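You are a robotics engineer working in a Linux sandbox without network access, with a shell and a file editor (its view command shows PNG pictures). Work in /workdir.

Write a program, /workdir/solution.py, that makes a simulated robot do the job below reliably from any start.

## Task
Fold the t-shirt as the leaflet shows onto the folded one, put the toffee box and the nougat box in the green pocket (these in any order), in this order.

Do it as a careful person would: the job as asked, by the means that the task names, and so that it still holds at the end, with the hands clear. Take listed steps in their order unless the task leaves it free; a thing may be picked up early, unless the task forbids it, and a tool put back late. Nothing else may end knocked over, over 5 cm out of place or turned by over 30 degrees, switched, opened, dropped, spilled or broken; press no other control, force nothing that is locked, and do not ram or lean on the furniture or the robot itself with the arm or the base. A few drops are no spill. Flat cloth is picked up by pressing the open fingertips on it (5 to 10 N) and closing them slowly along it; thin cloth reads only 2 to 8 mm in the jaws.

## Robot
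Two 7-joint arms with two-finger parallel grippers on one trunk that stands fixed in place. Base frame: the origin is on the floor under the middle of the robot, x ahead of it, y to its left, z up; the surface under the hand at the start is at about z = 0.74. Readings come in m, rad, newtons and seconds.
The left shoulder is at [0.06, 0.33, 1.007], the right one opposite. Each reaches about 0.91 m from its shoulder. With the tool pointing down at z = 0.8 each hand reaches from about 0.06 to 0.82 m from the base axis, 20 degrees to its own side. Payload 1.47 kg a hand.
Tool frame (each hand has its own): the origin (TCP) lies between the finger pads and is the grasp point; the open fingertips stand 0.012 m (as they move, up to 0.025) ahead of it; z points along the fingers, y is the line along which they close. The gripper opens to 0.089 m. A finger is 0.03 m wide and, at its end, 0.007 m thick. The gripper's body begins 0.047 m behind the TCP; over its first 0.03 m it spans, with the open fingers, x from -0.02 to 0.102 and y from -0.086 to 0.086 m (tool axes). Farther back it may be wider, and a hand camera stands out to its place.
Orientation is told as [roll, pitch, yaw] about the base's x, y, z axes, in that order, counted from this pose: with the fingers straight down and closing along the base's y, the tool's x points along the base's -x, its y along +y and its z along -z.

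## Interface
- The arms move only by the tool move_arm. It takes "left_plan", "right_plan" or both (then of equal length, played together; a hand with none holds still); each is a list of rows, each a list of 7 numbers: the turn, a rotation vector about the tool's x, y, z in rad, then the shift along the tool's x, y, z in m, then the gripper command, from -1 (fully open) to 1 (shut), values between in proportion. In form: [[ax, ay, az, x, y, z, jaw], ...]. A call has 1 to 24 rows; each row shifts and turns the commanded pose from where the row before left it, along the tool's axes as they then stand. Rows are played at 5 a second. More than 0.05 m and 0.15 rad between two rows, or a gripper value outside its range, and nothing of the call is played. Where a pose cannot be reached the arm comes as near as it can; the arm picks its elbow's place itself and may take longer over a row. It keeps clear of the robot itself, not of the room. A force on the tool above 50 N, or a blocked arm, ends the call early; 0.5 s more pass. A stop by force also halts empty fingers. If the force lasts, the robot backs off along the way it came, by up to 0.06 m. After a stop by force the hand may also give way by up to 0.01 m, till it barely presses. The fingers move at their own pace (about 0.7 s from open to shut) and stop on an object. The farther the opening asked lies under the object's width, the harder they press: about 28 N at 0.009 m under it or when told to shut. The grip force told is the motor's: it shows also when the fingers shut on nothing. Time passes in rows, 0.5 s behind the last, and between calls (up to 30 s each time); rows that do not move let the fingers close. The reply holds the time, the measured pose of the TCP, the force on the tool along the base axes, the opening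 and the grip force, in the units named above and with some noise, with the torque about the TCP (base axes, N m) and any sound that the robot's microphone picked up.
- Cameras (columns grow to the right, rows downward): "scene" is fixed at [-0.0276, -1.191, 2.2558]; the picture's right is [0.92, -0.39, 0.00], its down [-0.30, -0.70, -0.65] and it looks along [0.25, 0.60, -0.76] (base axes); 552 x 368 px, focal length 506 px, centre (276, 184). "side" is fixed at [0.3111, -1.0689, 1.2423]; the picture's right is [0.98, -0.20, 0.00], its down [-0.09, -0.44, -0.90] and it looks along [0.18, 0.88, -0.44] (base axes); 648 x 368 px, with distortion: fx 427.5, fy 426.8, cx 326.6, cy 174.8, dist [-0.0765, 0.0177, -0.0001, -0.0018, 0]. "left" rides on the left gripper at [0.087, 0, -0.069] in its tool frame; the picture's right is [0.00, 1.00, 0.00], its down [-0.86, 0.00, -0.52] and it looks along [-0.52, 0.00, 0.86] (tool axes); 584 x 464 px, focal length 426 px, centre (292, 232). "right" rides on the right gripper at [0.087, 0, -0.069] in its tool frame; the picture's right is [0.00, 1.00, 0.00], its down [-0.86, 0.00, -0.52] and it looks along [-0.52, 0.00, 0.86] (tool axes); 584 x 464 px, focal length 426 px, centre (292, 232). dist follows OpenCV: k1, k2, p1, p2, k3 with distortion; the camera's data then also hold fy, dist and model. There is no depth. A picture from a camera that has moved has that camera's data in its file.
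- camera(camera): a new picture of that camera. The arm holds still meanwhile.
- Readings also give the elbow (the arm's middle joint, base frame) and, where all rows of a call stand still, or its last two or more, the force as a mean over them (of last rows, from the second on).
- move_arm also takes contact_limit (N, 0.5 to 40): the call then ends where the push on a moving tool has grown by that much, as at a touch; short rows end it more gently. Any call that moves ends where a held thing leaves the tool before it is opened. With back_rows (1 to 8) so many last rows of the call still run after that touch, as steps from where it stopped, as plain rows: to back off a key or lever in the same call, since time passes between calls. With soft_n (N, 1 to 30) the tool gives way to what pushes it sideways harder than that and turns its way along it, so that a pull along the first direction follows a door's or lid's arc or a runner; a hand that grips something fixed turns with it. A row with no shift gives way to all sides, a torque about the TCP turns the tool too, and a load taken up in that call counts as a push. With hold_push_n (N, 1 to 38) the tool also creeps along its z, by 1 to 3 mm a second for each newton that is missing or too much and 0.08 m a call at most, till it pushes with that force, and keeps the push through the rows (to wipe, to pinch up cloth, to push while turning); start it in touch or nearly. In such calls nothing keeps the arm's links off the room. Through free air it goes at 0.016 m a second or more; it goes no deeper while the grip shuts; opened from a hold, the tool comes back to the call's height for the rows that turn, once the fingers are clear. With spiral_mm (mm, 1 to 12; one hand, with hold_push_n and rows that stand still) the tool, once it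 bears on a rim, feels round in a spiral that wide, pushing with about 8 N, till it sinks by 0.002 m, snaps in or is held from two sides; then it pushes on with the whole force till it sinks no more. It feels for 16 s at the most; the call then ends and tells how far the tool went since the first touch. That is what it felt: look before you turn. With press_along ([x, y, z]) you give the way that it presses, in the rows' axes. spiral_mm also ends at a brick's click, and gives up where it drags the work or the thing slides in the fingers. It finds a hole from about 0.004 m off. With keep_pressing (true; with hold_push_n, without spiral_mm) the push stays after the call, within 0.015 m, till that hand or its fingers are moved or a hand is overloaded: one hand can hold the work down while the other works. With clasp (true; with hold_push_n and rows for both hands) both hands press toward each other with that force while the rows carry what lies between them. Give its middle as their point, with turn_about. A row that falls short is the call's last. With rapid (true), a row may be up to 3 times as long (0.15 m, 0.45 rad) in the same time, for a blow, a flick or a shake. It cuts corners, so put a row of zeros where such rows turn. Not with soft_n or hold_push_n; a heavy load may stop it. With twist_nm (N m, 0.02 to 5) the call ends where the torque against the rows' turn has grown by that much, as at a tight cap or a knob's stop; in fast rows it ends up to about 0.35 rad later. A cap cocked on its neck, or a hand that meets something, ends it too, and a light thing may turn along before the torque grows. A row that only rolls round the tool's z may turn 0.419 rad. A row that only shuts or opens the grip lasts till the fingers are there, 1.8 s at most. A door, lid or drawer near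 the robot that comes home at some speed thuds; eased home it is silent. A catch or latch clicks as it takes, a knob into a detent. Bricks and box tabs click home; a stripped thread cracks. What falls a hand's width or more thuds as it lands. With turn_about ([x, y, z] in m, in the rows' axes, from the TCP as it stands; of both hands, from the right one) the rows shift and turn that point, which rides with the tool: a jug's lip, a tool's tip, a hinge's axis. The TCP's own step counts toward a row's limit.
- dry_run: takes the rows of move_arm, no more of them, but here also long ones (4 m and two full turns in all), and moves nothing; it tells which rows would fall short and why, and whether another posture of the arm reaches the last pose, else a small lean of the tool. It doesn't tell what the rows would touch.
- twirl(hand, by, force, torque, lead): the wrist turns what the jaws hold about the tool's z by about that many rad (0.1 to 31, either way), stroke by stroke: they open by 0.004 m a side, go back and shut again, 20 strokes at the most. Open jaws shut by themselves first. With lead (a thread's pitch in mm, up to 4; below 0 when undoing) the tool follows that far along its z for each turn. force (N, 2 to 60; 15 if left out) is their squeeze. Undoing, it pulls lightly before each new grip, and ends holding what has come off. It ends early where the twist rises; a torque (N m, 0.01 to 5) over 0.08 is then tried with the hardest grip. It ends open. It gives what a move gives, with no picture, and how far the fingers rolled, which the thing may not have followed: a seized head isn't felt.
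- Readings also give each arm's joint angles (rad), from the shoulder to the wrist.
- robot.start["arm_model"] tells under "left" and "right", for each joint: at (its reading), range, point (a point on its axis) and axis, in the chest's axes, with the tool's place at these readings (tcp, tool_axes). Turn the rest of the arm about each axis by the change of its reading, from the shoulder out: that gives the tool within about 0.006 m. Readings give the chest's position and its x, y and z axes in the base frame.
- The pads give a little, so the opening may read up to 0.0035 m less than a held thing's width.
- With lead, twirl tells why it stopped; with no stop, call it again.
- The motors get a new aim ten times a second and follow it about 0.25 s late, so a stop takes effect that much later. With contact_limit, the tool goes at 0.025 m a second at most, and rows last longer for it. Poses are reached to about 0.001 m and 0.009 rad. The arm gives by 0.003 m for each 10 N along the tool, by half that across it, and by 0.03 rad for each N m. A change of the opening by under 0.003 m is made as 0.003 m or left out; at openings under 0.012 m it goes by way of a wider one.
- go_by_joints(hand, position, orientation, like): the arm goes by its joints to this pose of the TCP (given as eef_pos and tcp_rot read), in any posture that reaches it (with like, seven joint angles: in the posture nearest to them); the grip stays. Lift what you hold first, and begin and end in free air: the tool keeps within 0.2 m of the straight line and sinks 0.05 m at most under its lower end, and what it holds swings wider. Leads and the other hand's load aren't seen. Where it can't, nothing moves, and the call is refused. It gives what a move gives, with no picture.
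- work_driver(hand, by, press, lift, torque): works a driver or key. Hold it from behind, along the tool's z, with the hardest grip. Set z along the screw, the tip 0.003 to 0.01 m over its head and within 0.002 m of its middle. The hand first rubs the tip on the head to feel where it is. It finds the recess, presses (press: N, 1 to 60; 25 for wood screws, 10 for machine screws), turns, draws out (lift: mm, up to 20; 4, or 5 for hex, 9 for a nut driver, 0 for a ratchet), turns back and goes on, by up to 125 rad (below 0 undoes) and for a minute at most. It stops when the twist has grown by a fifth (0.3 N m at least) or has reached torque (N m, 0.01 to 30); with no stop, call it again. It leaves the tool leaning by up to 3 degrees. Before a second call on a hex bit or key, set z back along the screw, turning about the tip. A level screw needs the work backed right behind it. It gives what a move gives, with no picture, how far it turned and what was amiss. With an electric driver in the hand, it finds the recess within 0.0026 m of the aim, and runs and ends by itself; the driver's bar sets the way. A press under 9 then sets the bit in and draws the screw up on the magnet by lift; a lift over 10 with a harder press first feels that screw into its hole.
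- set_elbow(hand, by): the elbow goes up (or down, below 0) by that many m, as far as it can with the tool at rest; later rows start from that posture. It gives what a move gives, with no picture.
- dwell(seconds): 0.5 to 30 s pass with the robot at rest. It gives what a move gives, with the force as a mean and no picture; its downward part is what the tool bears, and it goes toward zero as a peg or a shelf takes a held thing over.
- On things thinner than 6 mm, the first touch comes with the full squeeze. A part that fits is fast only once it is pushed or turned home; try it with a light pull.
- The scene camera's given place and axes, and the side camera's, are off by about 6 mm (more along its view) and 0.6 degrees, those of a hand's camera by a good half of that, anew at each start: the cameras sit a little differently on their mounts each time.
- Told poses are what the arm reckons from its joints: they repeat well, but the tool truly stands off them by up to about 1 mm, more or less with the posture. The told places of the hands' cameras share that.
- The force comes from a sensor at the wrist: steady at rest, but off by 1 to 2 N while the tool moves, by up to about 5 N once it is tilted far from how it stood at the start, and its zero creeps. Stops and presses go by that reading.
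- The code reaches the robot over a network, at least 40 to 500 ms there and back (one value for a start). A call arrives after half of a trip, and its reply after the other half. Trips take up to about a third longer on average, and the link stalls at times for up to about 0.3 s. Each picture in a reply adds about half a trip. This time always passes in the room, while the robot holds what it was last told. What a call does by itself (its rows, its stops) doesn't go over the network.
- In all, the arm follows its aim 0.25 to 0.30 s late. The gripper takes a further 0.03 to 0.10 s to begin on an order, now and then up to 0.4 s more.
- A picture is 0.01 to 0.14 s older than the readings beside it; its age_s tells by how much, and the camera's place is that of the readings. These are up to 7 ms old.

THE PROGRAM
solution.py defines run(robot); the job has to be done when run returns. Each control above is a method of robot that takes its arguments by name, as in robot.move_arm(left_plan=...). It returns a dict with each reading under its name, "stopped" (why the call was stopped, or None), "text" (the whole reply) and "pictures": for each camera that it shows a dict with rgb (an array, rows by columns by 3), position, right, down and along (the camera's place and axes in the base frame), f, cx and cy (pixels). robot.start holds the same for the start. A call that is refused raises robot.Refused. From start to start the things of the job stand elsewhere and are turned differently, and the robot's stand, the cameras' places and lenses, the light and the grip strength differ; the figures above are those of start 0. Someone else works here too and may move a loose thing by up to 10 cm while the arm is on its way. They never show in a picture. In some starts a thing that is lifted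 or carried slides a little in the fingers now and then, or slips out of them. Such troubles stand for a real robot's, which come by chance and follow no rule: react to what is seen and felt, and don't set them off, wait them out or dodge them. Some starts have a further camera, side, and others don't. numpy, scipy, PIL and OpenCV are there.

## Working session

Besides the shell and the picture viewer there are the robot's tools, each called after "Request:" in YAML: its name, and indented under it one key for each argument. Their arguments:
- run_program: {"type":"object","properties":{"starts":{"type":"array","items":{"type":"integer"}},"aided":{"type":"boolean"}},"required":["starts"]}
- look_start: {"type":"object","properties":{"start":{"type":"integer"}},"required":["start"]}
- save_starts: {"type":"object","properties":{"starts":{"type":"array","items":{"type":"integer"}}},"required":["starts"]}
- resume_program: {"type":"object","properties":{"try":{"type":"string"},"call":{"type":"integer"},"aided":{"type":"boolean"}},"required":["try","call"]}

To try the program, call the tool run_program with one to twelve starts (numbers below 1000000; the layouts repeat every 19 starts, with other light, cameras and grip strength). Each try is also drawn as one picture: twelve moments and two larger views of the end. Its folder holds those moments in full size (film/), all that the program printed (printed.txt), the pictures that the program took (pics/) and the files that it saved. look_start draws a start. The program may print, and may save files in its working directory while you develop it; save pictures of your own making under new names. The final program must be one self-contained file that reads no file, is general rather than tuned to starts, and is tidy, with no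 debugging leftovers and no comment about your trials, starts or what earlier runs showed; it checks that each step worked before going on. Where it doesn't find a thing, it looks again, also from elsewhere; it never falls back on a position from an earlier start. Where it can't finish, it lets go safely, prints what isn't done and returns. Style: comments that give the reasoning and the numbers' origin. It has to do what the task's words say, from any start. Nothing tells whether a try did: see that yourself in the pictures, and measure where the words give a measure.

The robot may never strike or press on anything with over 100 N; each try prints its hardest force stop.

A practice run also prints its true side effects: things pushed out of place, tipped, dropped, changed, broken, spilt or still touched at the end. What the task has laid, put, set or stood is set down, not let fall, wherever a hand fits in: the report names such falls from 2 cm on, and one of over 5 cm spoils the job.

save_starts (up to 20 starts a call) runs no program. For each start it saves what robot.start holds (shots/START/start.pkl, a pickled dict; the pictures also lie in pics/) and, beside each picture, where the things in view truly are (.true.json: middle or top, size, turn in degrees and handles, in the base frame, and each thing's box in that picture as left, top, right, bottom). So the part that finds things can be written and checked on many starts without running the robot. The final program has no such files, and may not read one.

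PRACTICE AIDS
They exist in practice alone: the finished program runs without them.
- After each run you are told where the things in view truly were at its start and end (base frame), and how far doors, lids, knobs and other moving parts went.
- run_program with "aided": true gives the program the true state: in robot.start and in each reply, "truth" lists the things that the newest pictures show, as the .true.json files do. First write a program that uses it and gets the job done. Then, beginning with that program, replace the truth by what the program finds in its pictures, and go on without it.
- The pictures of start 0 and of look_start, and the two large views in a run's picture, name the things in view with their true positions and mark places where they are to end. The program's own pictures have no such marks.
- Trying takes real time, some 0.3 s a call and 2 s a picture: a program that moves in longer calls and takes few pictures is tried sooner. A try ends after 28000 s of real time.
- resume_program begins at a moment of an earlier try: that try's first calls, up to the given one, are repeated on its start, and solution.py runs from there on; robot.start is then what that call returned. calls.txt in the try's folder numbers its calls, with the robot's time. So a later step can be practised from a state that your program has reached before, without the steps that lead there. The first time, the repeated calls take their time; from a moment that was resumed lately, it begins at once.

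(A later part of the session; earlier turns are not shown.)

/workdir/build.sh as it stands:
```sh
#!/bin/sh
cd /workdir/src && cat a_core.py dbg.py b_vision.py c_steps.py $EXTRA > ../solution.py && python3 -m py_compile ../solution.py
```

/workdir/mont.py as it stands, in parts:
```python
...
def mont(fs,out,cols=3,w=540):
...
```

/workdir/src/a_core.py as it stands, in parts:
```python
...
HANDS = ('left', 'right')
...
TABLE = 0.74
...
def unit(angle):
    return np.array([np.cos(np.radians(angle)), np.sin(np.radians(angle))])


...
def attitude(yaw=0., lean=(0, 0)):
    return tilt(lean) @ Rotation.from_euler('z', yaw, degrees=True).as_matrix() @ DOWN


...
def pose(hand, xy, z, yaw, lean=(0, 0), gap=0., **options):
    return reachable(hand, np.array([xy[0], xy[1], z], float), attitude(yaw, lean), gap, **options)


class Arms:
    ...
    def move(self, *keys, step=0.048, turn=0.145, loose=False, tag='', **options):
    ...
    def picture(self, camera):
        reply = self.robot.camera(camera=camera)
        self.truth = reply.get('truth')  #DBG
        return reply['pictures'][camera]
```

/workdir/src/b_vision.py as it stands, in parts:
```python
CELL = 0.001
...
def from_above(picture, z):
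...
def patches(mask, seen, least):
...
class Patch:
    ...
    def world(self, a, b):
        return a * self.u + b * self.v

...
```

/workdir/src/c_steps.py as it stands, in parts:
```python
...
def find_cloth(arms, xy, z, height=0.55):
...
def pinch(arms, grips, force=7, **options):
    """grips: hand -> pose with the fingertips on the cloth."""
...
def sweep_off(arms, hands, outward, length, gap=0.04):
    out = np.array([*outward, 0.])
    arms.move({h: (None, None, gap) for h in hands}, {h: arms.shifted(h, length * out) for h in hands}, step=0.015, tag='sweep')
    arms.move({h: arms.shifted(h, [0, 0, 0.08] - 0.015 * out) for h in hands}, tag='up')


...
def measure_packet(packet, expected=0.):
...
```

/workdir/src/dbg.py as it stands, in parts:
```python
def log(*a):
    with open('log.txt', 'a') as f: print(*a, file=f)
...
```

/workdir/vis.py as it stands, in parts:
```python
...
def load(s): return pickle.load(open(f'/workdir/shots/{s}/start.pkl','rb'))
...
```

View /workdir/v/a.png

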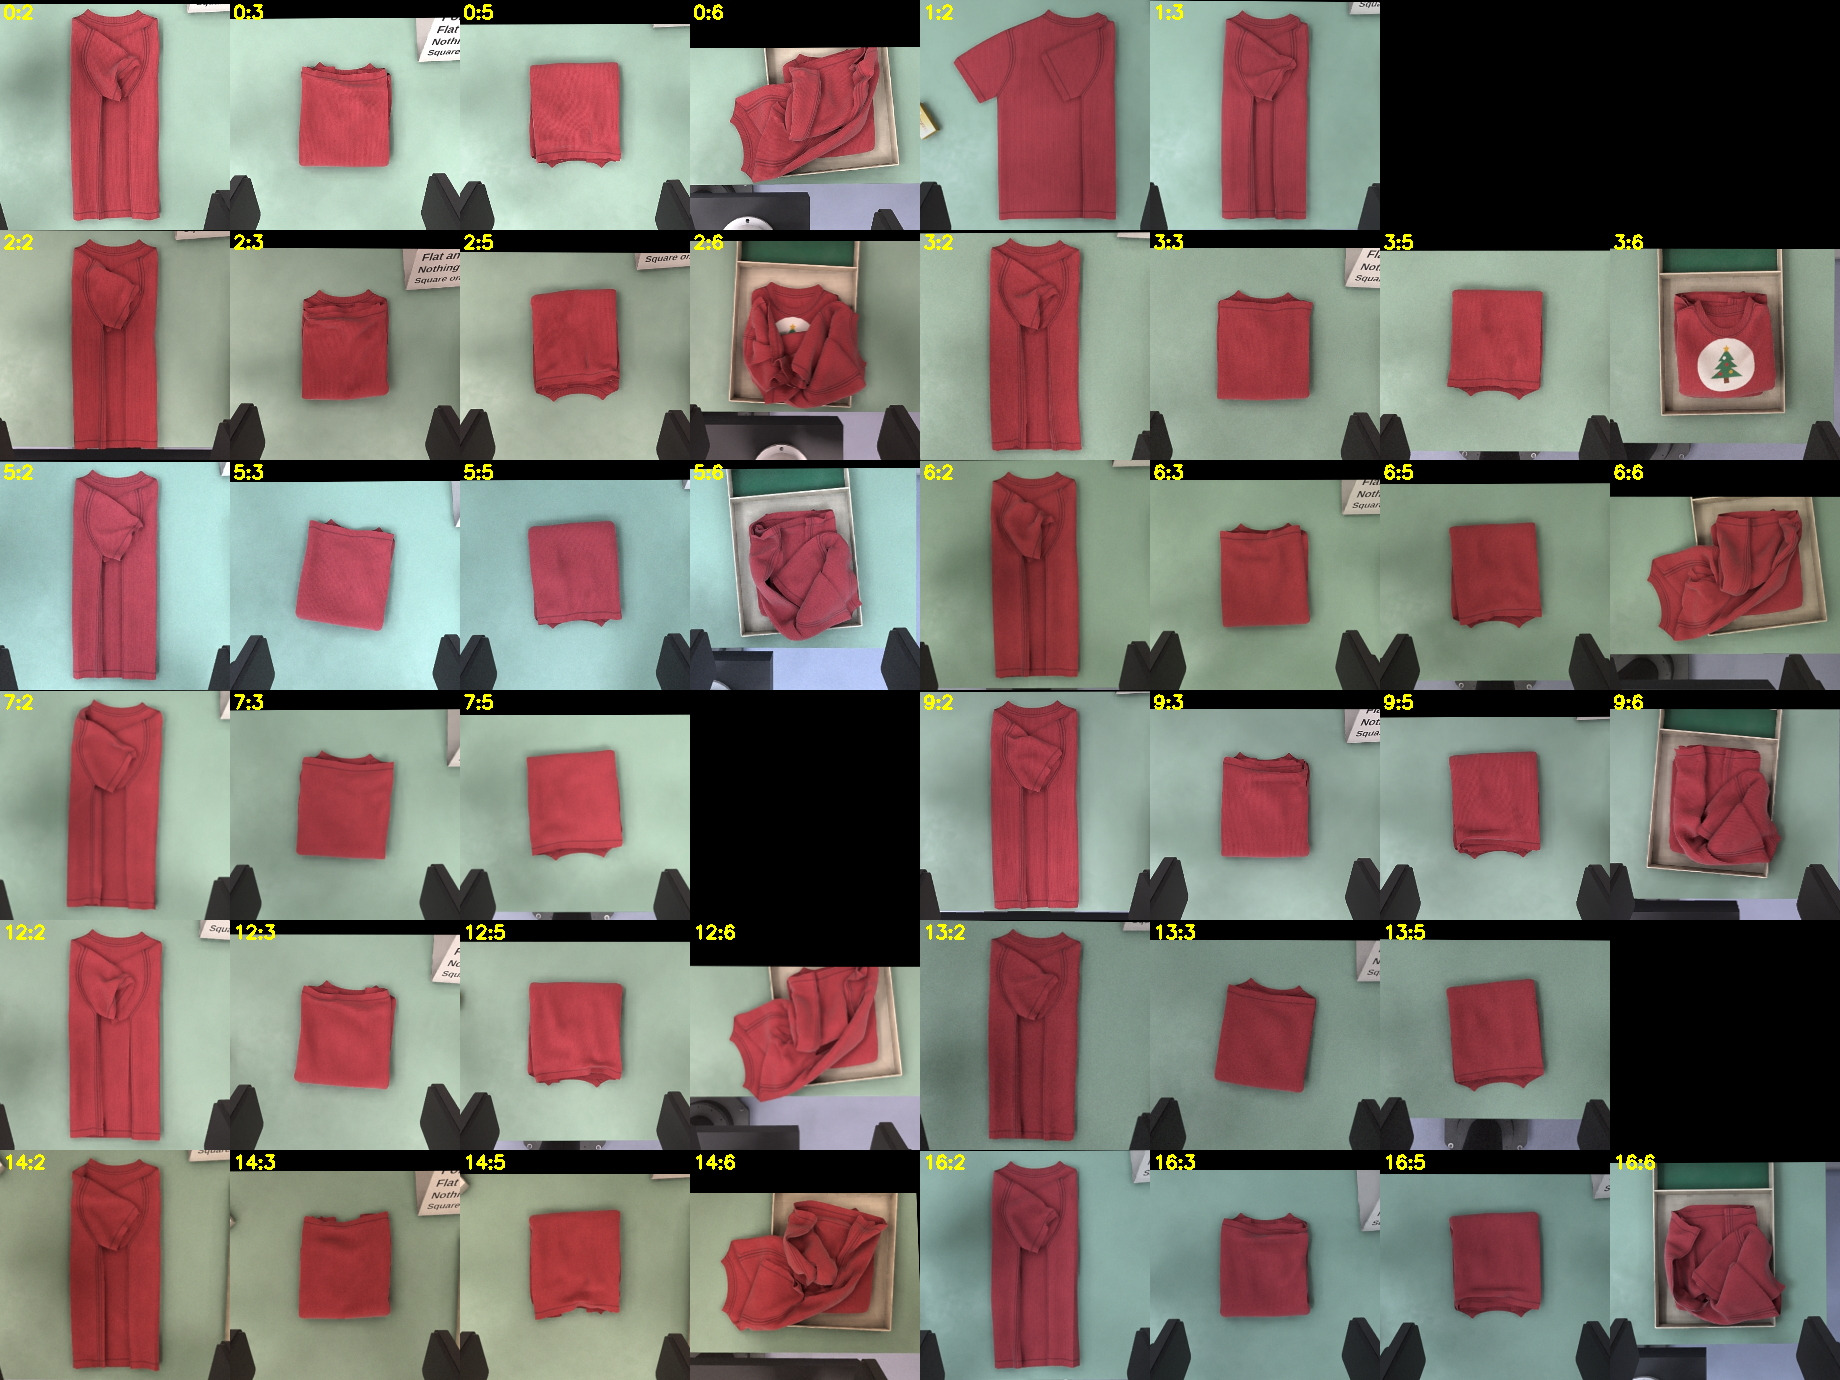

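```bash
cd /workdir && for s in 0 9; do grep -n "" runs/012_start$s/calls.txt | sed -n '44,58p' | cut -d: -f2 | tr '\n' ';'; echo; grep -n "^up\|^look\|^packet" runs/012_start$s/log.txt | cut -c1-60 | tail -9; done; grep "^sweep\|^down\|^up" runs/012_start1/log.txt | cut -c1-150 | tail -6;  grep "^sweep\|^down\|^up" runs/012_start5/log.txt | cut -c1-150 | sed -n 5,10p; grep "^lay\|^carry" runs/012_start7/log.txt runs/012_start13/log.txt runs/012_start12/log.txt| grep " l t" | cut -c1-200 | grep -v "t [0-9][0-9]\."
```

```text
44 104.8 s move_arm;45 104.8 s camera;46 105.0 s camera;47 108.6 s move_arm;48 109.9 s move_arm;49 115.4 s move_arm;50 116.4 s move_arm;51 118.8 s move_arm;52 121.5 s move_arm;53 121.6 s camera;54 124.1 s move_arm;55 124.1 s camera;56 127.8 s move_arm;57 129.2 s move_arm;58 130.3 s move_arm;
79:look r t 121.5 [ 0.368 -0.451  1.112] err [-2. -1. -3.] F
81:packet 6.4 [ 0.361 -0.501] w 0.177 l 0.218 maxw 0.180 max
82:look r t 124.1 [ 0.42  -0.043  1.077] err [-0.  1.  2.] F
84:packet -0.8 [ 0.48  -0.031] w 0.186 l 0.211 maxw 0.193 ma
104:up l t 159.7 [ 0.468 -0.424  0.878] err [ 1. -0. -0.] F 
105:up r t 159.7 [ 0.485 -0.557  0.869] err [-0. -0.  0.] F 
108:look r t 166.2 [ 0.308 -0.502  1.095] err [-0. -0. -0.] 
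110:look r t 167.6 [ 0.223 -0.414  1.094] err [-0. -1. -1.] 
112:packet -64.6 [ 0.343 -0.469] w 0.178 l 0.328 maxw 0.236 
44 102.0 s move_arm;45 104.0 s move_arm;46 104.1 s camera;47 104.2 s camera;48 107.8 s move_arm;49 109.2 s move_arm;50 114.6 s move_arm;51 115.7 s move_arm;52 118.1 s move_arm;53 121.6 s move_arm;54 121.7 s camera;55 125.1 s move_arm;56 125.2 s camera;57 129.4 s move_arm;58 130.8 s move_arm;
80:up r t 118.1 [ 0.469 -0.015  0.899] err [-1. -1. -1.] F [
81:look r t 121.6 [ 0.371 -0.449  1.116] err [1. 1. 1.] F [-
83:packet -4.1 [ 0.398 -0.403] w 0.176 l 0.217 maxw 0.180 ma
84:look r t 125.1 [ 0.419 -0.014  1.073] err [-1. -1. -2.] F
86:packet 1.6 [ 0.482 -0.015] w 0.181 l 0.210 maxw 0.186 max
106:up l t 163.2 [ 0.511 -0.345  0.877] err [-0. -0.  0.] F 
107:up r t 163.2 [ 0.5   -0.482  0.867] err [-1. -1. -0.] F 
110:look r t 168.7 [ 0.345 -0.404  1.094] err [-0. -1. -1.] 
112:packet 4.4 [ 0.398 -0.418] w 0.202 l 0.245 maxw 0.224 ma
down l t 131.6 [0.757 0.122 0.76 ] err [-1. -1. -0.] F [-0.2, -0.3, 0.2] gap 0.0071 7.0 clear 0.051 (5,5) q [-0.   1.1  0.6  1.  -0.5  1.   2. ] 
down r t 131.6 [ 0.754 -0.01   0.761] err [-1. -1.  1.] F [-0.1, 0.3, 0.8] gap 0.0048 5.1 clear 0.051 (5,5) q [ 0.1  1.1  0.5  1.  -0.5  0.9  2.2] 
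sweep l t 135.4 [0.831 0.12  0.76 ] err [-1. -1.  0.] F [-0.7, -0.6, 1.8] gap 0.0405 0.0 clear 0.069 (5,5) q [-0.1  1.2  0.6  1.  -0.7  0.7  2. ] 
sweep r t 135.4 [ 0.831 -0.01   0.763] err [ 1. -0.  3.] F [-0.8, 0.2, 3.0] gap 0.0394 0.1 clear 0.069 (5,5) q [ 0.1  1.2  0.5  1.  -0.6  0.4  2.2] 
up l t 136.9 [0.811 0.121 0.843] err [-1. -1. -1.] F [0.3, -0.1, -0.4] gap 0.0405 0.1 clear 0.064 (5,5) q [-0.1  1.1  0.6  1.  -0.6  0.9  2. ] 
up r t 136.9 [ 0.81  -0.009  0.843] err [ 0.  0. -1.] F [0.1, -0.2, 0.1] gap 0.0394 0.1 clear 0.064 (5,5) q [ 0.1  1.1  0.6  1.  -0.6  0.7  2.2] 
up l t 99.4 [ 0.664 -0.051  0.842] err [ 1.  0. -2.] F [0.2, 0.0, 0.3] gap 0.0396 0.0 clear 0.042 (5,5) q [0.5 0.9 0.  1.  0.1 1.1 2.1] 
up r t 99.4 [ 0.661 -0.184  0.843] err [-1. -1. -1.] F [0.4, 0.1, 0.2] gap 0.0396 0.0 clear 0.042 (5,5) q [-0.2  0.7  0.6  1.5 -0.3  1.   2. ] 
up r t 117.3 [ 0.47  -0.107  0.802] err [-0.  0.  0.] F [0.3, 0.2, 0.1] gap 0.07 0.0 clear 0.310 (6,6) q [-0.7  0.7  1.3  2.2 -0.8  1.  -0.8] 
up r t 119.9 [ 0.469 -0.107  0.9  ] err [-1. -0. -0.] F [0.2, 0.1, 0.0] gap 0.07 0.1 clear 0.323 (6,6) q [-0.9  0.3  1.5  2.1 -0.3  1.   0.2] 
sweep l t 163.3 [ 0.482 -0.444  0.798] err [-2.  1.  1.] F [-0.7, 0.1, -0.1] gap 0.0396 0.1 clear 0.109 (6,5) q [ 0.8  1.3  0.5  0.8  0.7  0.2 -1.4] 
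sweep r t 163.3 [ 0.495 -0.578  0.786] err [-1.  2. -1.] F [0.2, 0.4, 0.2] gap 0.04 0.0 clear 0.109 (6,5) q [-1.7  1.   1.3  1.9 -1.   1.2  1.5] 
runs/012_start7/log.txt:carry l t 182.1 [ 0.328 -0.409  0.981] err [ 1. -1. -0.] F [1.6, -0.8, 1.0] gap 0.0059 4.4 clear 0.110 (6,5) q [ 0.8  0.6  0.5  1.5  1.1  0.3 -1.6] 
runs/012_start7/log.txt:lay l t 187.0 [ 0.495 -0.432  0.798] err [ 1. -0. -0.] F [1.9, -1.4, 1.8] gap 0.0059 4.2 clear 0.113 (6,6) q [ 0.7  1.5  0.8  0.7  1.1  0.5 -2.4] 
runs/012_start13/log.txt:carry l t 156.6 [ 0.377 -0.378  0.995] err [ 2.  0. -1.] F [-1.8, -0.6, 1.3] gap 0.004 20.6 clear 0.111 (6,5) q [ 0.7  0.6  0.4  1.4  1.   0.6 -1.6] 
runs/012_start13/log.txt:lay l t 160.1 [ 0.524 -0.416  0.825] err [-27.   9.  27.] F [-2.0, -0.8, 1.8] gap 0.004 20.7 clear 0.115 (6,5) q [ 0.8  1.6  0.6  0.4  1.   0.7 -2.1] 
runs/012_start12/log.txt:carry l t 166.7 [ 0.289 -0.476  0.994] err [-1.  0. -1.] F [0.3, -0.1, -0.6] gap 0.0024 28.1 clear 0.083 (3,0) q [ 1.2  0.7  0.2  1.3  0.7  0.  -0.9] 
runs/012_start12/log.txt:lay l t 171.0 [ 0.471 -0.454  0.798] err [-0.  1. -0.] F [0.1, 0.1, -0.5] gap 0.0024 28.4 clear 0.112 (6,5) q [ 0.8  1.4  0.8  0.8  0.6  0.  -1.6] 
```

```bash
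cd /workdir && cat > src/x_fin.py <<'E'

import os
def brief(arms, tag):
    arms.picture('right'); t = next((t for t in (arms.truth or []) if t['name'] == 'red t-shirt'), None)
    if t is None:
        arms.picture('scene'); t = next((t for t in (arms.truth or []) if t['name'] == 'red t-shirt'), None)
    if t:
        c = np.array(t['own_corners']); log('BRIEF', tag, 'hem spacing %.3f' % np.linalg.norm(c[0] - c[1]), 'top', t['top_z'], c.ravel(), t['neck'])

def onto_pile(arms, packet, pile):
    v = dict(gap=.045, bite=.034, lean=45, far=60, sl=.066, sr=.068, pull=-.07, early=0.015, sweep=.05, low=.022, force=7); v.update(V); globals().update({'_' + k: x for k, x in v.items()})
    gap, bite = _gap, _bite
    spread = {'left': _sl, 'right': -_sr}
    lean = {'left': -_lean, 'right': 8}
    yaw = {'left': 90, 'right': -270}

    def hands(frame, a, z, gap=0., more=0):
        return {h: pose(h, frame.world(a, frame.middle + spread[h]), z + 0.015 * abs(unit(lean[h] - more * (h == 'left'))[1]), yaw[h] + frame.angle, (lean[h] - more * (h == 'left')) * frame.v, gap, limit=0.63) for h in HANDS}
    grip = packet.far - bite + gap / 2
    hover = hands(packet, grip, TABLE + 0.10, gap)
    arms.move({'left': (hover['left'][0] + [0, 0.12, 0.06], attitude(120), gap), 'right': (hover['right'][0] + [0, -0.06, 0.06], attitude(-225), gap)}, hover, tag='hover')
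    for h, there in hands(packet, grip, TABLE + 0.008, gap).items():
        pinch(arms, {h: there}, _force, press_along=[float(v) for v in there[1].T @ [0, 0, -1]])
    brief(arms, 'pinched')
    hang = packet.far - packet.near - bite + 0.015
    top = TABLE + 0.025
    for t in (.3, .6, .85, 1):
        arms.move(hands(packet, grip + _pull * t, TABLE + t * (hang + 0.04)), step=0.03, tag='lift')
        brief(arms, 'lift%s' % t)
    end = (pile.near + pile.far) / 2 - (packet.far - packet.near) / 2 + bite - 0.005
    first = end + hang - _early

    def over(a, height):
        return hands(pile, a, top + height, more=_far - _lean)
    arms.move(over(first, hang + 0.025), step=0.03, turn=0.12, tag='carry')
    brief(arms, 'carry')
    for k in (over(first - 0.005, hang - .005), over(first - 0.06, hang - 0.055), over(end + 0.06, 0.075), over(end + 0.02, 0.04), over(end, _low)):
        arms.move(k, step=0.025, tag='lay')
        brief(arms, 'lay')
    sweep_off(arms, HANDS, -pile.u, _sweep, .045)
    arms.move({'left': pose('left', (0.42, 0.3), 0.98, 90, gap=0.04), 'right': pose('right', pile.centre, 1.0, -225, gap=0.04)}, tag='park')

def job(robot):
    global V
    log(os.getcwd())
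    V = {}
    arms = Arms(robot)
    pile = measure_packet(find_cloth(arms, (0.42, -0.45), TABLE + 0.02, 0.5))
    packet = measure_packet(find_cloth(arms, (.47, -.02), TABLE + 0.013, 0.46))
    onto_pile(arms, packet, pile)
    measure_packet(find_cloth(arms, pile.centre, TABLE + 0.035, 0.48))
    brief(arms, 'end')
    arms.picture('side')
E
EXTRA=x_fin.py ./build.sh
```

```text
(no output)
```

Request:
resume_program:
  try: "012_start0"
  call: 52
  aided: true

```text
start 0: the program ran to its end; ended at 173 s after 39 calls; force stops 0; side effects: none; picture: runs/013_start0/film.png
truly, at the start (base frame, m): red t-shirt middle [0.451, -0.03, 0.742], its own corners (two of the hem, then the upper outer ends) [[0.219, 0.137, 0.742], [0.22, -0.196, 0.742], [0.566, -0.282, 0.743], [0.566, 0.223, 0.743]], the middle of its top edge [0.654, -0.03, 0.742], 100% lying open; toffee box middle [0.327, 0.28, 0.751], turned 23.0 degrees; green pocket top [0.54, -0.488, 0.744], turned -84.0 degrees; nougat box middle [0.463, 0.385, 0.75], turned 177.0 degrees; gift tray middle [0.399, -0.501, 0.754], turned -84.0 degrees; folded red t-shirt middle [0.361, -0.504, 0.754], turned -85.0 degrees
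truly, at the end (base frame, m): red t-shirt middle [0.356, -0.502, 0.778], its own corners (two of the hem, then the upper outer ends) [[0.433, -0.421, 0.766], [0.441, -0.538, 0.77], [0.382, -0.456, 0.773], [0.423, -0.531, 0.791]], the middle of its top edge [0.476, -0.489, 0.763], 29% lying open; toffee box middle [0.327, 0.28, 0.751], turned 23.0 degrees; green pocket top [0.54, -0.488, 0.744], turned -84.0 degrees; nougat box middle [0.463, 0.385, 0.75], turned 177.0 degrees; folded red t-shirt middle [0.361, -0.504, 0.754], turned -85.0 degrees; gift tray middle [0.399, -0.501, 0.754], turned -84.0 degrees
```

```bash
cd /workdir; head -1 runs/013_start0/log.txt; grep "BRIEF\|^packet" runs/013_start0/log.txt; python3 - <<'E'
import glob,mont
fs=sorted(glob.glob('runs/013_start0/pics/*.png'))
fs=[f for f in fs if not f.split('/')[-1].startswith('000')]
mont.mont(fs[2:],'v/a.png',5,370)
E
```

```text
/workdir/runs/013_start0
packet 6.4 [ 0.361 -0.501] w 0.176 l 0.218 maxw 0.180 maxl 0.218
packet -0.8 [ 0.48  -0.032] w 0.186 l 0.210 maxw 0.193 maxl 0.221
BRIEF pinched hem spacing 0.066 top 0.773 [ 0.394 -0.009  0.744  0.394 -0.075  0.745  0.482  0.01   0.756  0.474 -0.084  0.745] [0.393, -0.039, 0.742]
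BRIEF lift0.3 hem spacing 0.065 top 0.832 [ 0.392 -0.01   0.744  0.393 -0.075  0.745  0.48   0.011  0.755  0.473 -0.084  0.745] [0.392, -0.039, 0.742]
BRIEF lift0.6 hem spacing 0.060 top 0.903 [ 0.436 -0.011  0.745  0.435 -0.071  0.745  0.508  0.013  0.773  0.507 -0.085  0.762] [0.435, -0.038, 0.742]
BRIEF lift0.85 hem spacing 0.112 top 0.961 [ 0.495  0.035  0.746  0.502 -0.076  0.755  0.505  0.013  0.82   0.526 -0.082  0.803] [0.499, -0.044, 0.742]
BRIEF lift1 hem spacing 0.114 top 0.996 [ 0.49   0.036  0.78   0.495 -0.077  0.79   0.494  0.013  0.855  0.517 -0.082  0.837] [0.52, -0.044, 0.765]
BRIEF carry hem spacing 0.110 top 1.007 [ 0.442 -0.423  0.793  0.465 -0.53   0.801  0.44  -0.448  0.867  0.487 -0.525  0.845] [0.484, -0.49, 0.777]
BRIEF lay hem spacing 0.111 top 0.977 [ 0.441 -0.422  0.766  0.456 -0.532  0.771  0.433 -0.449  0.837  0.48  -0.526  0.814] [0.48, -0.49, 0.751]
BRIEF lay hem spacing 0.111 top 0.927 [ 0.442 -0.421  0.767  0.45  -0.532  0.767  0.392 -0.455  0.785  0.449 -0.526  0.785] [0.482, -0.491, 0.751]
BRIEF lay hem spacing 0.114 top 0.864 [ 0.44  -0.421  0.767  0.449 -0.535  0.769  0.389 -0.457  0.774  0.439 -0.528  0.789] [0.484, -0.489, 0.75]
BRIEF lay hem spacing 0.115 top 0.829 [ 0.438 -0.421  0.767  0.447 -0.536  0.77   0.388 -0.456  0.774  0.436 -0.529  0.79 ] [0.483, -0.491, 0.751]
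BRIEF lay hem spacing 0.117 top 0.811 [ 0.434 -0.422  0.767  0.441 -0.539  0.772  0.381 -0.456  0.773  0.424 -0.533  0.791] [0.478, -0.494, 0.761]
packet 10.7 [ 0.365 -0.495] w 0.189 l 0.232 maxw 0.197 maxl 0.234
BRIEF end hem spacing 0.117 top 0.8 [ 0.433 -0.421  0.766  0.441 -0.538  0.77   0.382 -0.456  0.773  0.423 -0.531  0.791] [0.476, -0.489, 0.763]
```

View /workdir/v/a.png

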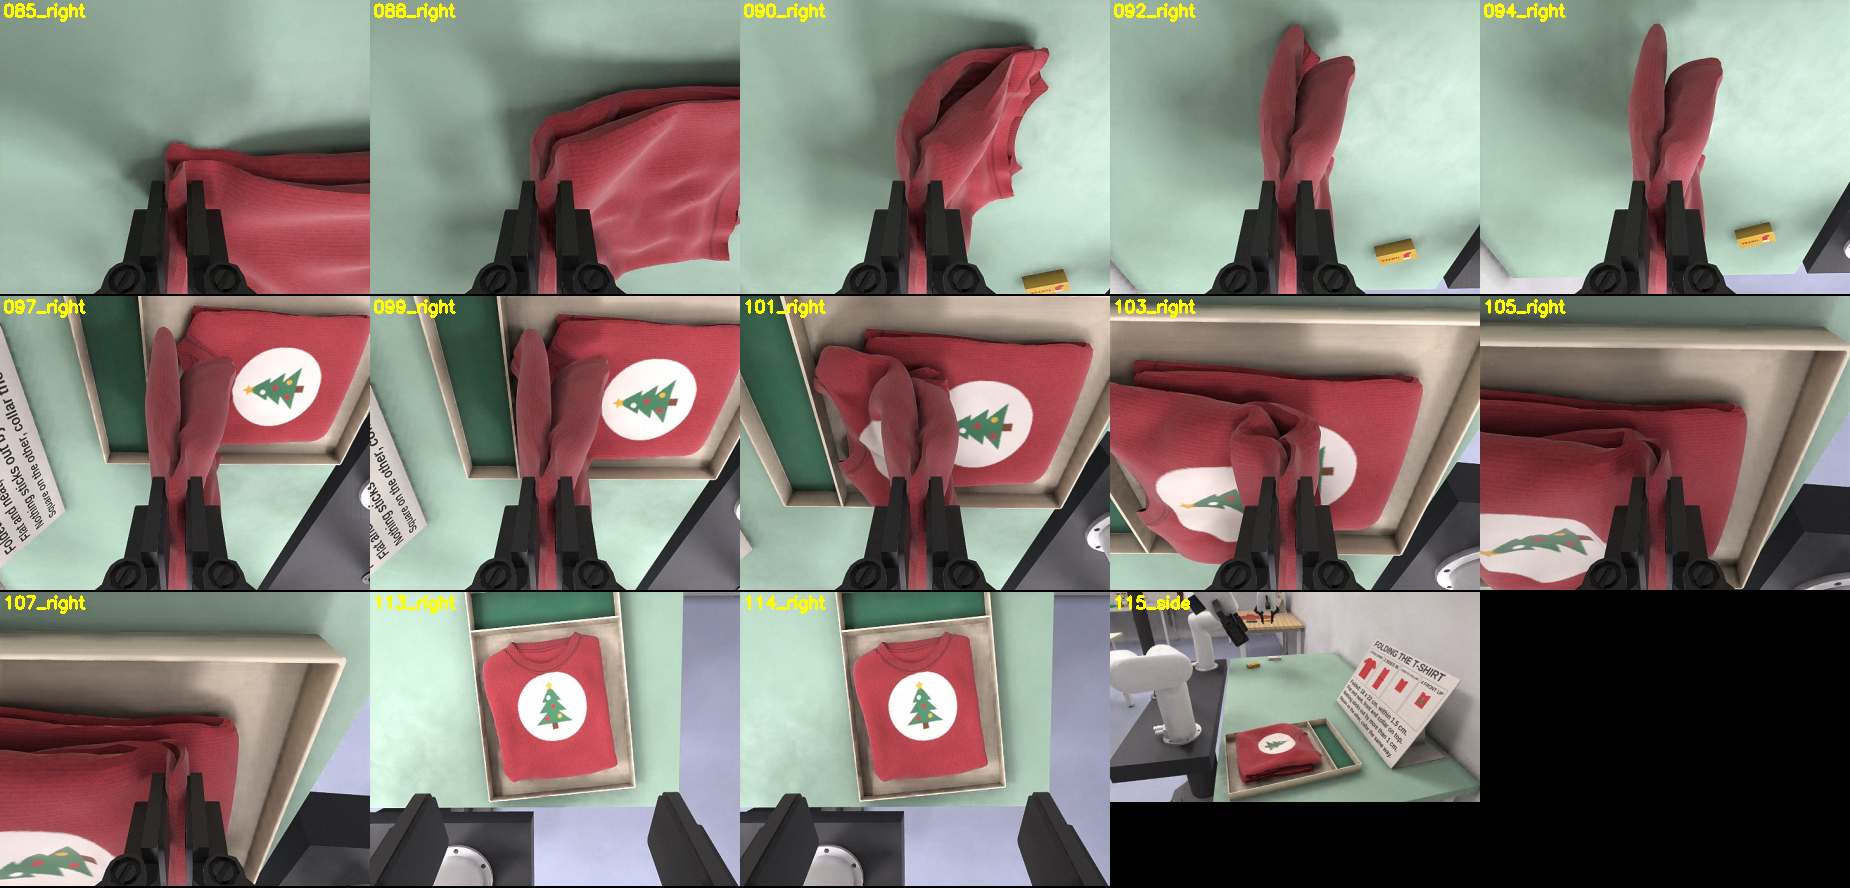

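```bash
cd /workdir && python3 - <<'E'
import json,glob,numpy as np
np.set_printoptions(precision=3,suppress=True)
for s in range(19):
    T={}
    for f in glob.glob(f'shots/{s}/pics/*.true.json'):
        j=json.load(open(f)); j=j if isinstance(j,list) else j.get('things',j)
        for t in j: T.setdefault(t['name'],t)
    if s==2: print(T.get('folding leaflet'), T['green pocket'], T['toffee box'])
    sh=T['red t-shirt']; L=T.get('folding leaflet'); p=T.get('folded red t-shirt')
    c=np.array(sh['own_corners']); x0,y0=c[:2,:2].mean(0)
    out=f"{s:2d} x0 {x0:.3f} y0 {y0:.3f}"
    if L:
        a=np.radians(L['turn'] if 'turn' in L else L.get('turn_deg')); m=np.array(L['centre']); 
        out+=f" leaflet-rel {m[0]-x0:.3f} {m[1]-y0:.3f} ang {np.degrees(a):.0f} size {L.get('size')}"
    if p: out+=f" pile {p['centre'][:2]}"
    for b in ('toffee box','nougat box'):
        if b in T: out+=f" {b[0]} {np.array(T[b]['centre'][:2])-[x0,y0]}"
    print(out)
E
```

```text
 0 x0 0.220 y0 -0.029 pile [0.361, -0.504] t [0.108 0.309] n [0.244 0.414]
 1 x0 0.369 y0 0.120 pile [0.529, -0.355] t [0.21  0.252] n [0.371 0.332]
{'name': 'folding leaflet', 'centre': [0.746, -0.304, 0.873], 'size': [0.42, 0.193, 0.265], 'yaw': -86.0, 'tilt': 0, 'foot_top_z': [0.74, 1.005], 'box': [349, 134, 474, 236]} {'name': 'green pocket', 'top': [0.534, -0.363, 0.744], 'size': [0.24, 0.068], 'yaw': -93.0} {'name': 'toffee box', 'centre': [0.385, 0.421, 0.751], 'size': [0.07, 0.036, 0.022], 'yaw': 1.0, 'tilt': 0, 'foot_top_z': [0.74, 0.762], 'box': [232, 184, 244, 191]}AttributeError: 'NoneType' object has no attribute 'radians'

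The above exception was the direct cause of the following exception:

Traceback (most recent call last):
  File "<stdin>", line 13, in <module>
TypeError: loop of ufunc does not support argument 0 of type NoneType which has no callable radians method
```

```bash
cd /workdir && cat > lay.py <<'E'
import json,glob,numpy as np
np.set_printoptions(precision=3,suppress=True)
def things(s):
    T={}
    for f in glob.glob(f'/workdir/shots/{s}/pics/*.true.json'):
        j=json.load(open(f)); j=j if isinstance(j,list) else j.get('things',j)
        for t in j: T.setdefault(t['name'],t)
    return T
if __name__=='__main__':
  for s in range(19):
    T=things(s)
    sh=T['red t-shirt']; L=T.get('folding leaflet'); p=T.get('folded red t-shirt')
    c=np.array(sh['own_corners']); x0,y0=c[:2,:2].mean(0)
    out=f"{s:2d} x0 {x0:.3f} y0 {y0:6.3f}"
    if L:
        a=np.radians(L['yaw']); m=np.array(L['centre'][:2]); u=np.array([np.cos(a),np.sin(a)]); n=np.array([-u[1],u[0]])
        out+=f" leaflet corner rel {m-.21*u-.0965*n-[x0,y0]}"
    if p: out+=f" pile {p['centre'][:2]} {p['yaw']+90:.0f}"
    for b in ('toffee box','nougat box'):
        if b in T: out+=f" {b[0]} {np.array(T[b]['centre'][:2])-[x0,y0]}"
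    print(out)
E
python3 lay.py
```

```text
 0 x0 0.220 y0 -0.029 pile [0.361, -0.504] 5 t [0.108 0.309] n [0.244 0.414]
 1 x0 0.369 y0  0.120 pile [0.529, -0.355] 6 t [0.21  0.252] n [0.371 0.332]
 2 x0 0.194 y0  0.100 leaflet corner rel [ 0.442 -0.201] pile [0.355, -0.354] -3 t [0.192 0.322] n [0.378 0.294]
 3 x0 0.270 y0  0.070 t [0.195 0.399] n [0.26  0.288]
 4 x0 0.210 y0  0.004 pile [0.39, -0.426] 0 t [0.187 0.387] n [0.14  0.267]
 5 x0 0.220 y0 -0.080 pile [0.374, -0.517] 5 t [0.067 0.31 ] n [0.334 0.289]
 6 x0 0.270 y0  0.021 pile [0.439, -0.42] 7 t [0.165 0.302] n [0.27  0.389]
 7 x0 0.284 y0 -0.003 t [0.116 0.325] n [0.364 0.282]
 8 x0 0.270 y0 -0.080 pile [0.424, -0.496] -7 t [0.19  0.339] n [0.201 0.243]
 9 x0 0.203 y0  0.050 leaflet corner rel [ 0.453 -0.238] pile [0.395, -0.403] -5 t [0.101 0.232] n [0.222 0.297]
10 x0 0.270 y0 -0.029 pile [0.424, -0.44] 1 t [0.216 0.363] n [0.371 0.334]
11 x0 0.271 y0 -0.009 pile [0.411, -0.48] 1 t [0.339 0.321] n [0.175 0.348]
12 x0 0.270 y0 -0.080 leaflet corner rel [ 0.43  -0.195] pile [0.413, -0.534] 6 t [0.277 0.287] n [0.346 0.38 ]
13 x0 0.320 y0 -0.029 leaflet corner rel [ 0.445 -0.218] pile [0.478, -0.471] -15 t [0.084 0.333] n [0.355 0.349]
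14 x0 0.220 y0  0.021 leaflet corner rel [ 0.437 -0.188] pile [0.388, -0.376] -3 t [0.049 0.302] n [0.442 0.237]
15 x0 0.220 y0 -0.080 leaflet corner rel [ 0.433 -0.164] pile [0.371, -0.495] -6 t [0.21  0.297] n [0.123 0.229]
16 x0 0.222 y0 -0.004 leaflet corner rel [ 0.394 -0.24 ] pile [0.375, -0.483] 0 t [0.111 0.263] n [0.366 0.345]
17 x0 0.220 y0 -0.029 pile [0.378, -0.453] -14 t [0.257 0.434] n [0.429 0.228]
18 x0 0.373 y0  0.098 pile [0.515, -0.342] 1 t [0.206 0.375] n [0.143 0.236]
```

```bash
cd /workdir && cat vis.py | head -40; cat > src/b2_boxes.py <<'E'


def tint(rgb):
    total = rgb.sum(-1) + 10
    return (rgb[..., 1] - (rgb[..., 0] + rgb[..., 2]) / 2) / total, (rgb[..., 0] - rgb[..., 2]) / total


def rectangle(patch):
    centre, (length, width), angle = cv2.minAreaRect(patch.points.astype(np.float32))
    if width > length:
        length, width, angle = width, length, angle + 90
    return np.array(centre), length, width, angle


def box_patches(picture, z=TABLE + 0.013):
    rgb, seen = from_above(picture, z)
    green, yellow = tint(rgb)
    table = seen & (green > np.percentile(green[seen], 80) - 0.025) & (green < np.percentile(green[seen], 80) + 0.025)
    other = (green < np.median(green[table]) - 0.028) | (yellow > np.median(yellow[table]) + 0.08)
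    other = cv2.morphologyEx(other.astype(np.uint8), cv2.MORPH_CLOSE, np.ones((3, 3), np.uint8)) > 0
    found = []
    for patch in patches(other, seen, 0.001):
        _, length, width, _ = rectangle(patch)
        if 0.06 < length < 0.105 and 0.017 < width < 0.06 and patch.area > 0.7 * length * width and not len(patch.cut):
            found.append(patch)
    return found
E
cat > tbox.py <<'E'
import sys,glob,json,numpy as np,cv2,lay,vis,mont
exec(open('src/a_core.py').read()+open('src/b_vision.py').read()+open('src/b2_boxes.py').read())
def load(f):
    c=json.load(open(f[:-4]+'.json')); c['rgb']=cv2.imread(f)[...,::-1].copy(); return c
fs=sorted(glob.glob('shots/*/pics/*left.png'))+sorted(glob.glob('runs/01[12]_start*/pics/*left.png'))
ims=[];n=0
for f in fs:
    s=int(f.split('/')[1].split('start')[-1])%19; T=lay.things(s); c=load(f)
    vis_=[]
    rgb,seen=from_above(c,.753)
    for b in ('toffee box','nougat box'):
        p=T[b]['centre']; i,j=int((p[0]-.1)/CELL),int((p[1]+.8)/CELL)
        if seen[i-50:i+50,j-50:j+50].all(): vis_.append(b)
    if not vis_: continue
    R=[rectangle(p) for p in box_patches(c)]
    for b in vis_:
        p=np.array(T[b]['centre'][:2]); r=min(R,key=lambda r:np.linalg.norm(r[0]-p),default=None)
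        i,j=int((p[0]-.1)/CELL),int((p[1]+.8)/CELL)
        ok=r is not None and np.linalg.norm(r[0]-p)<.03
        if not ok: ims.append(rgb[i-80:i+80,j-80:j+80,::-1].astype(np.uint8))
        print(f[:-4],b[0],'extra',len(R)-len(vis_),'MISS' if not ok else '%s %.3f %.3f %.1f'%(np.round((r[0]-p)*1000),r[1],r[2],(r[3]-T[b]['yaw']+90)%180-90))
if ims: mont.mont(ims,'v/a.png',6,200)
E
python3 tbox.py | head -60
```

```text
import numpy as np, cv2, pickle, json, glob
def project(c,P):
    P=np.asarray(P,float)-np.asarray(c['position'])
    z=P@np.asarray(c['along']); x=P@np.asarray(c['right'])/z; y=P@np.asarray(c['down'])/z
    if 'dist' in c:
        k1,k2,p1,p2,k3=c['dist']; r2=x*x+y*y; g=1+k1*r2+k2*r2*r2+k3*r2**3
        x,y=x*g+2*p1*x*y+p2*(r2+2*x*x), y*g+p1*(r2+2*y*y)+2*p2*x*y
    u=c['f']*x+c['cx']; v=c.get('fy',c['f'])*y+c['cy']
    u=np.where(z>0.01,u,-1e4)
    return u,v
def top(c,z=0.742,x0=0.1,x1=1.1,y0=-0.8,y1=0.8,res=0.002,grid=True):
    xs=np.arange(x1,x0,-res); ys=np.arange(y1,y0,-res)
    X,Y=np.meshgrid(xs,ys,indexing='ij')
    u,v=project(c,np.stack([X,Y,X*0+z],-1))
    im=cv2.remap(np.ascontiguousarray(c['rgb'][:,:,::-1]),(u-.5).astype(np.float32),(v-.5).astype(np.float32),cv2.INTER_LINEAR)
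    if grid:
        for x in np.arange(np.ceil(x0*10)/10,x1,.1):
            r=int(round((x1-x)/res)); im[r:r+1,::4]=(255,255,0); cv2.putText(im,f'{x:.1f}',(0,r),0,.4,(255,0,0))
        for y in np.arange(np.ceil(y0*10)/10,y1,.1):
            r=int(round((y1-y)/res)); im[::4,r:r+1]=(255,255,0); cv2.putText(im,f'{y:.1f}',(r,10),0,.4,(255,0,0))
    return im
def load(s): return pickle.load(open(f'/workdir/shots/{s}/start.pkl','rb'))
def loadpic(p):
    c=json.load(open(p[:-4]+'.json')); c['rgb']=cv2.imread(p)[:,:,::-1]; return c
shots/10/pics/000_left t extra 0 [ 1. -1.] 0.078 0.042 -0.5
shots/10/pics/000_left n extra 0 [-1. -2.] 0.093 0.035 0.4
shots/11/pics/000_left t extra 0 [-3.  3.] 0.081 0.049 0.1
shots/11/pics/000_left n extra 0 [0. 3.] 0.082 0.034 0.5
shots/12/pics/000_left t extra 1 [-5.  1.] 0.074 0.047 -0.4
shots/14/pics/000_left n extra 0 [2. 2.] 0.092 0.042 0.3
shots/15/pics/000_left t extra 0 [2. 2.] 0.078 0.042 0.2
shots/16/pics/000_left n extra 0 [-1. -1.] 0.084 0.042 1.0
shots/17/pics/000_left n extra 0 [-5. -1.] 0.086 0.043 0.5
shots/18/pics/000_left n extra 0 [-0.  5.] 0.089 0.035 -0.1
shots/2/pics/000_left n extra 0 [-0. -0.] 0.080 0.042 -1.2
shots/3/pics/000_left t extra 0 [5. 4.] 0.074 0.049 0.4
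shots/3/pics/000_left n extra 0 [6. 4.] 0.090 0.034 -0.1
shots/5/pics/000_left n extra 0 [-6. -4.] 0.088 0.037 0.2
shots/6/pics/000_left t extra 0 [0. 2.] 0.080 0.039 0.2
shots/6/pics/000_left n extra 0 [3. 5.] 0.082 0.037 0.2
shots/8/pics/000_left t extra 0 [ 3. -1.] 0.074 0.047 0.3
shots/8/pics/000_left n extra 0 [ 4. -1.] 0.083 0.034 0.0
runs/011_start10/pics/000_left t extra 0 [ 1. -1.] 0.078 0.042 -0.5
runs/011_start10/pics/000_left n extra 0 [-1. -2.] 0.093 0.035 0.4
runs/011_start12/pics/000_left t extra 1 [-5.  1.] 0.074 0.047 -0.4
runs/011_start14/pics/000_left n extra 0 [2. 2.] 0.092 0.042 0.3
runs/011_start16/pics/000_left n extra 0 [-1. -1.] 0.084 0.042 1.0
runs/011_start2/pics/000_left n extra 0 [-0. -0.] 0.080 0.042 -1.2
runs/011_start3/pics/000_left t extra 0 [5. 4.] 0.074 0.049 0.4
runs/011_start3/pics/000_left n extra 0 [6. 4.] 0.090 0.034 -0.1
runs/011_start5/pics/000_left n extra 0 [-6. -4.] 0.088 0.037 0.2
runs/011_start6/pics/000_left t extra 0 [0. 2.] 0.080 0.039 0.2
runs/011_start6/pics/000_left n extra 0 [3. 5.] 0.082 0.037 0.2
runs/011_start8/pics/000_left t extra 0 [ 3. -1.] 0.074 0.047 0.3
runs/011_start8/pics/000_left n extra 0 [ 4. -1.] 0.083 0.034 0.0
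runs/012_start12/pics/000_left t extra 1 [-5.  1.] 0.074 0.047 -0.4
runs/012_start14/pics/000_left n extra 0 [2. 2.] 0.092 0.042 0.3
runs/012_start16/pics/000_left n extra 0 [-1. -1.] 0.084 0.042 1.0
runs/012_start2/pics/000_left n extra 0 [-0. -0.] 0.080 0.042 -1.2
runs/012_start3/pics/000_left t extra 0 [5. 4.] 0.074 0.049 0.4
runs/012_start3/pics/000_left n extra 0 [6. 4.] 0.090 0.034 -0.1
runs/012_start5/pics/000_left n extra 0 [-6. -4.] 0.088 0.037 0.2
runs/012_start6/pics/000_left t extra 0 [0. 2.] 0.080 0.039 0.2
runs/012_start6/pics/000_left n extra 0 [3. 5.] 0.082 0.037 0.2
```

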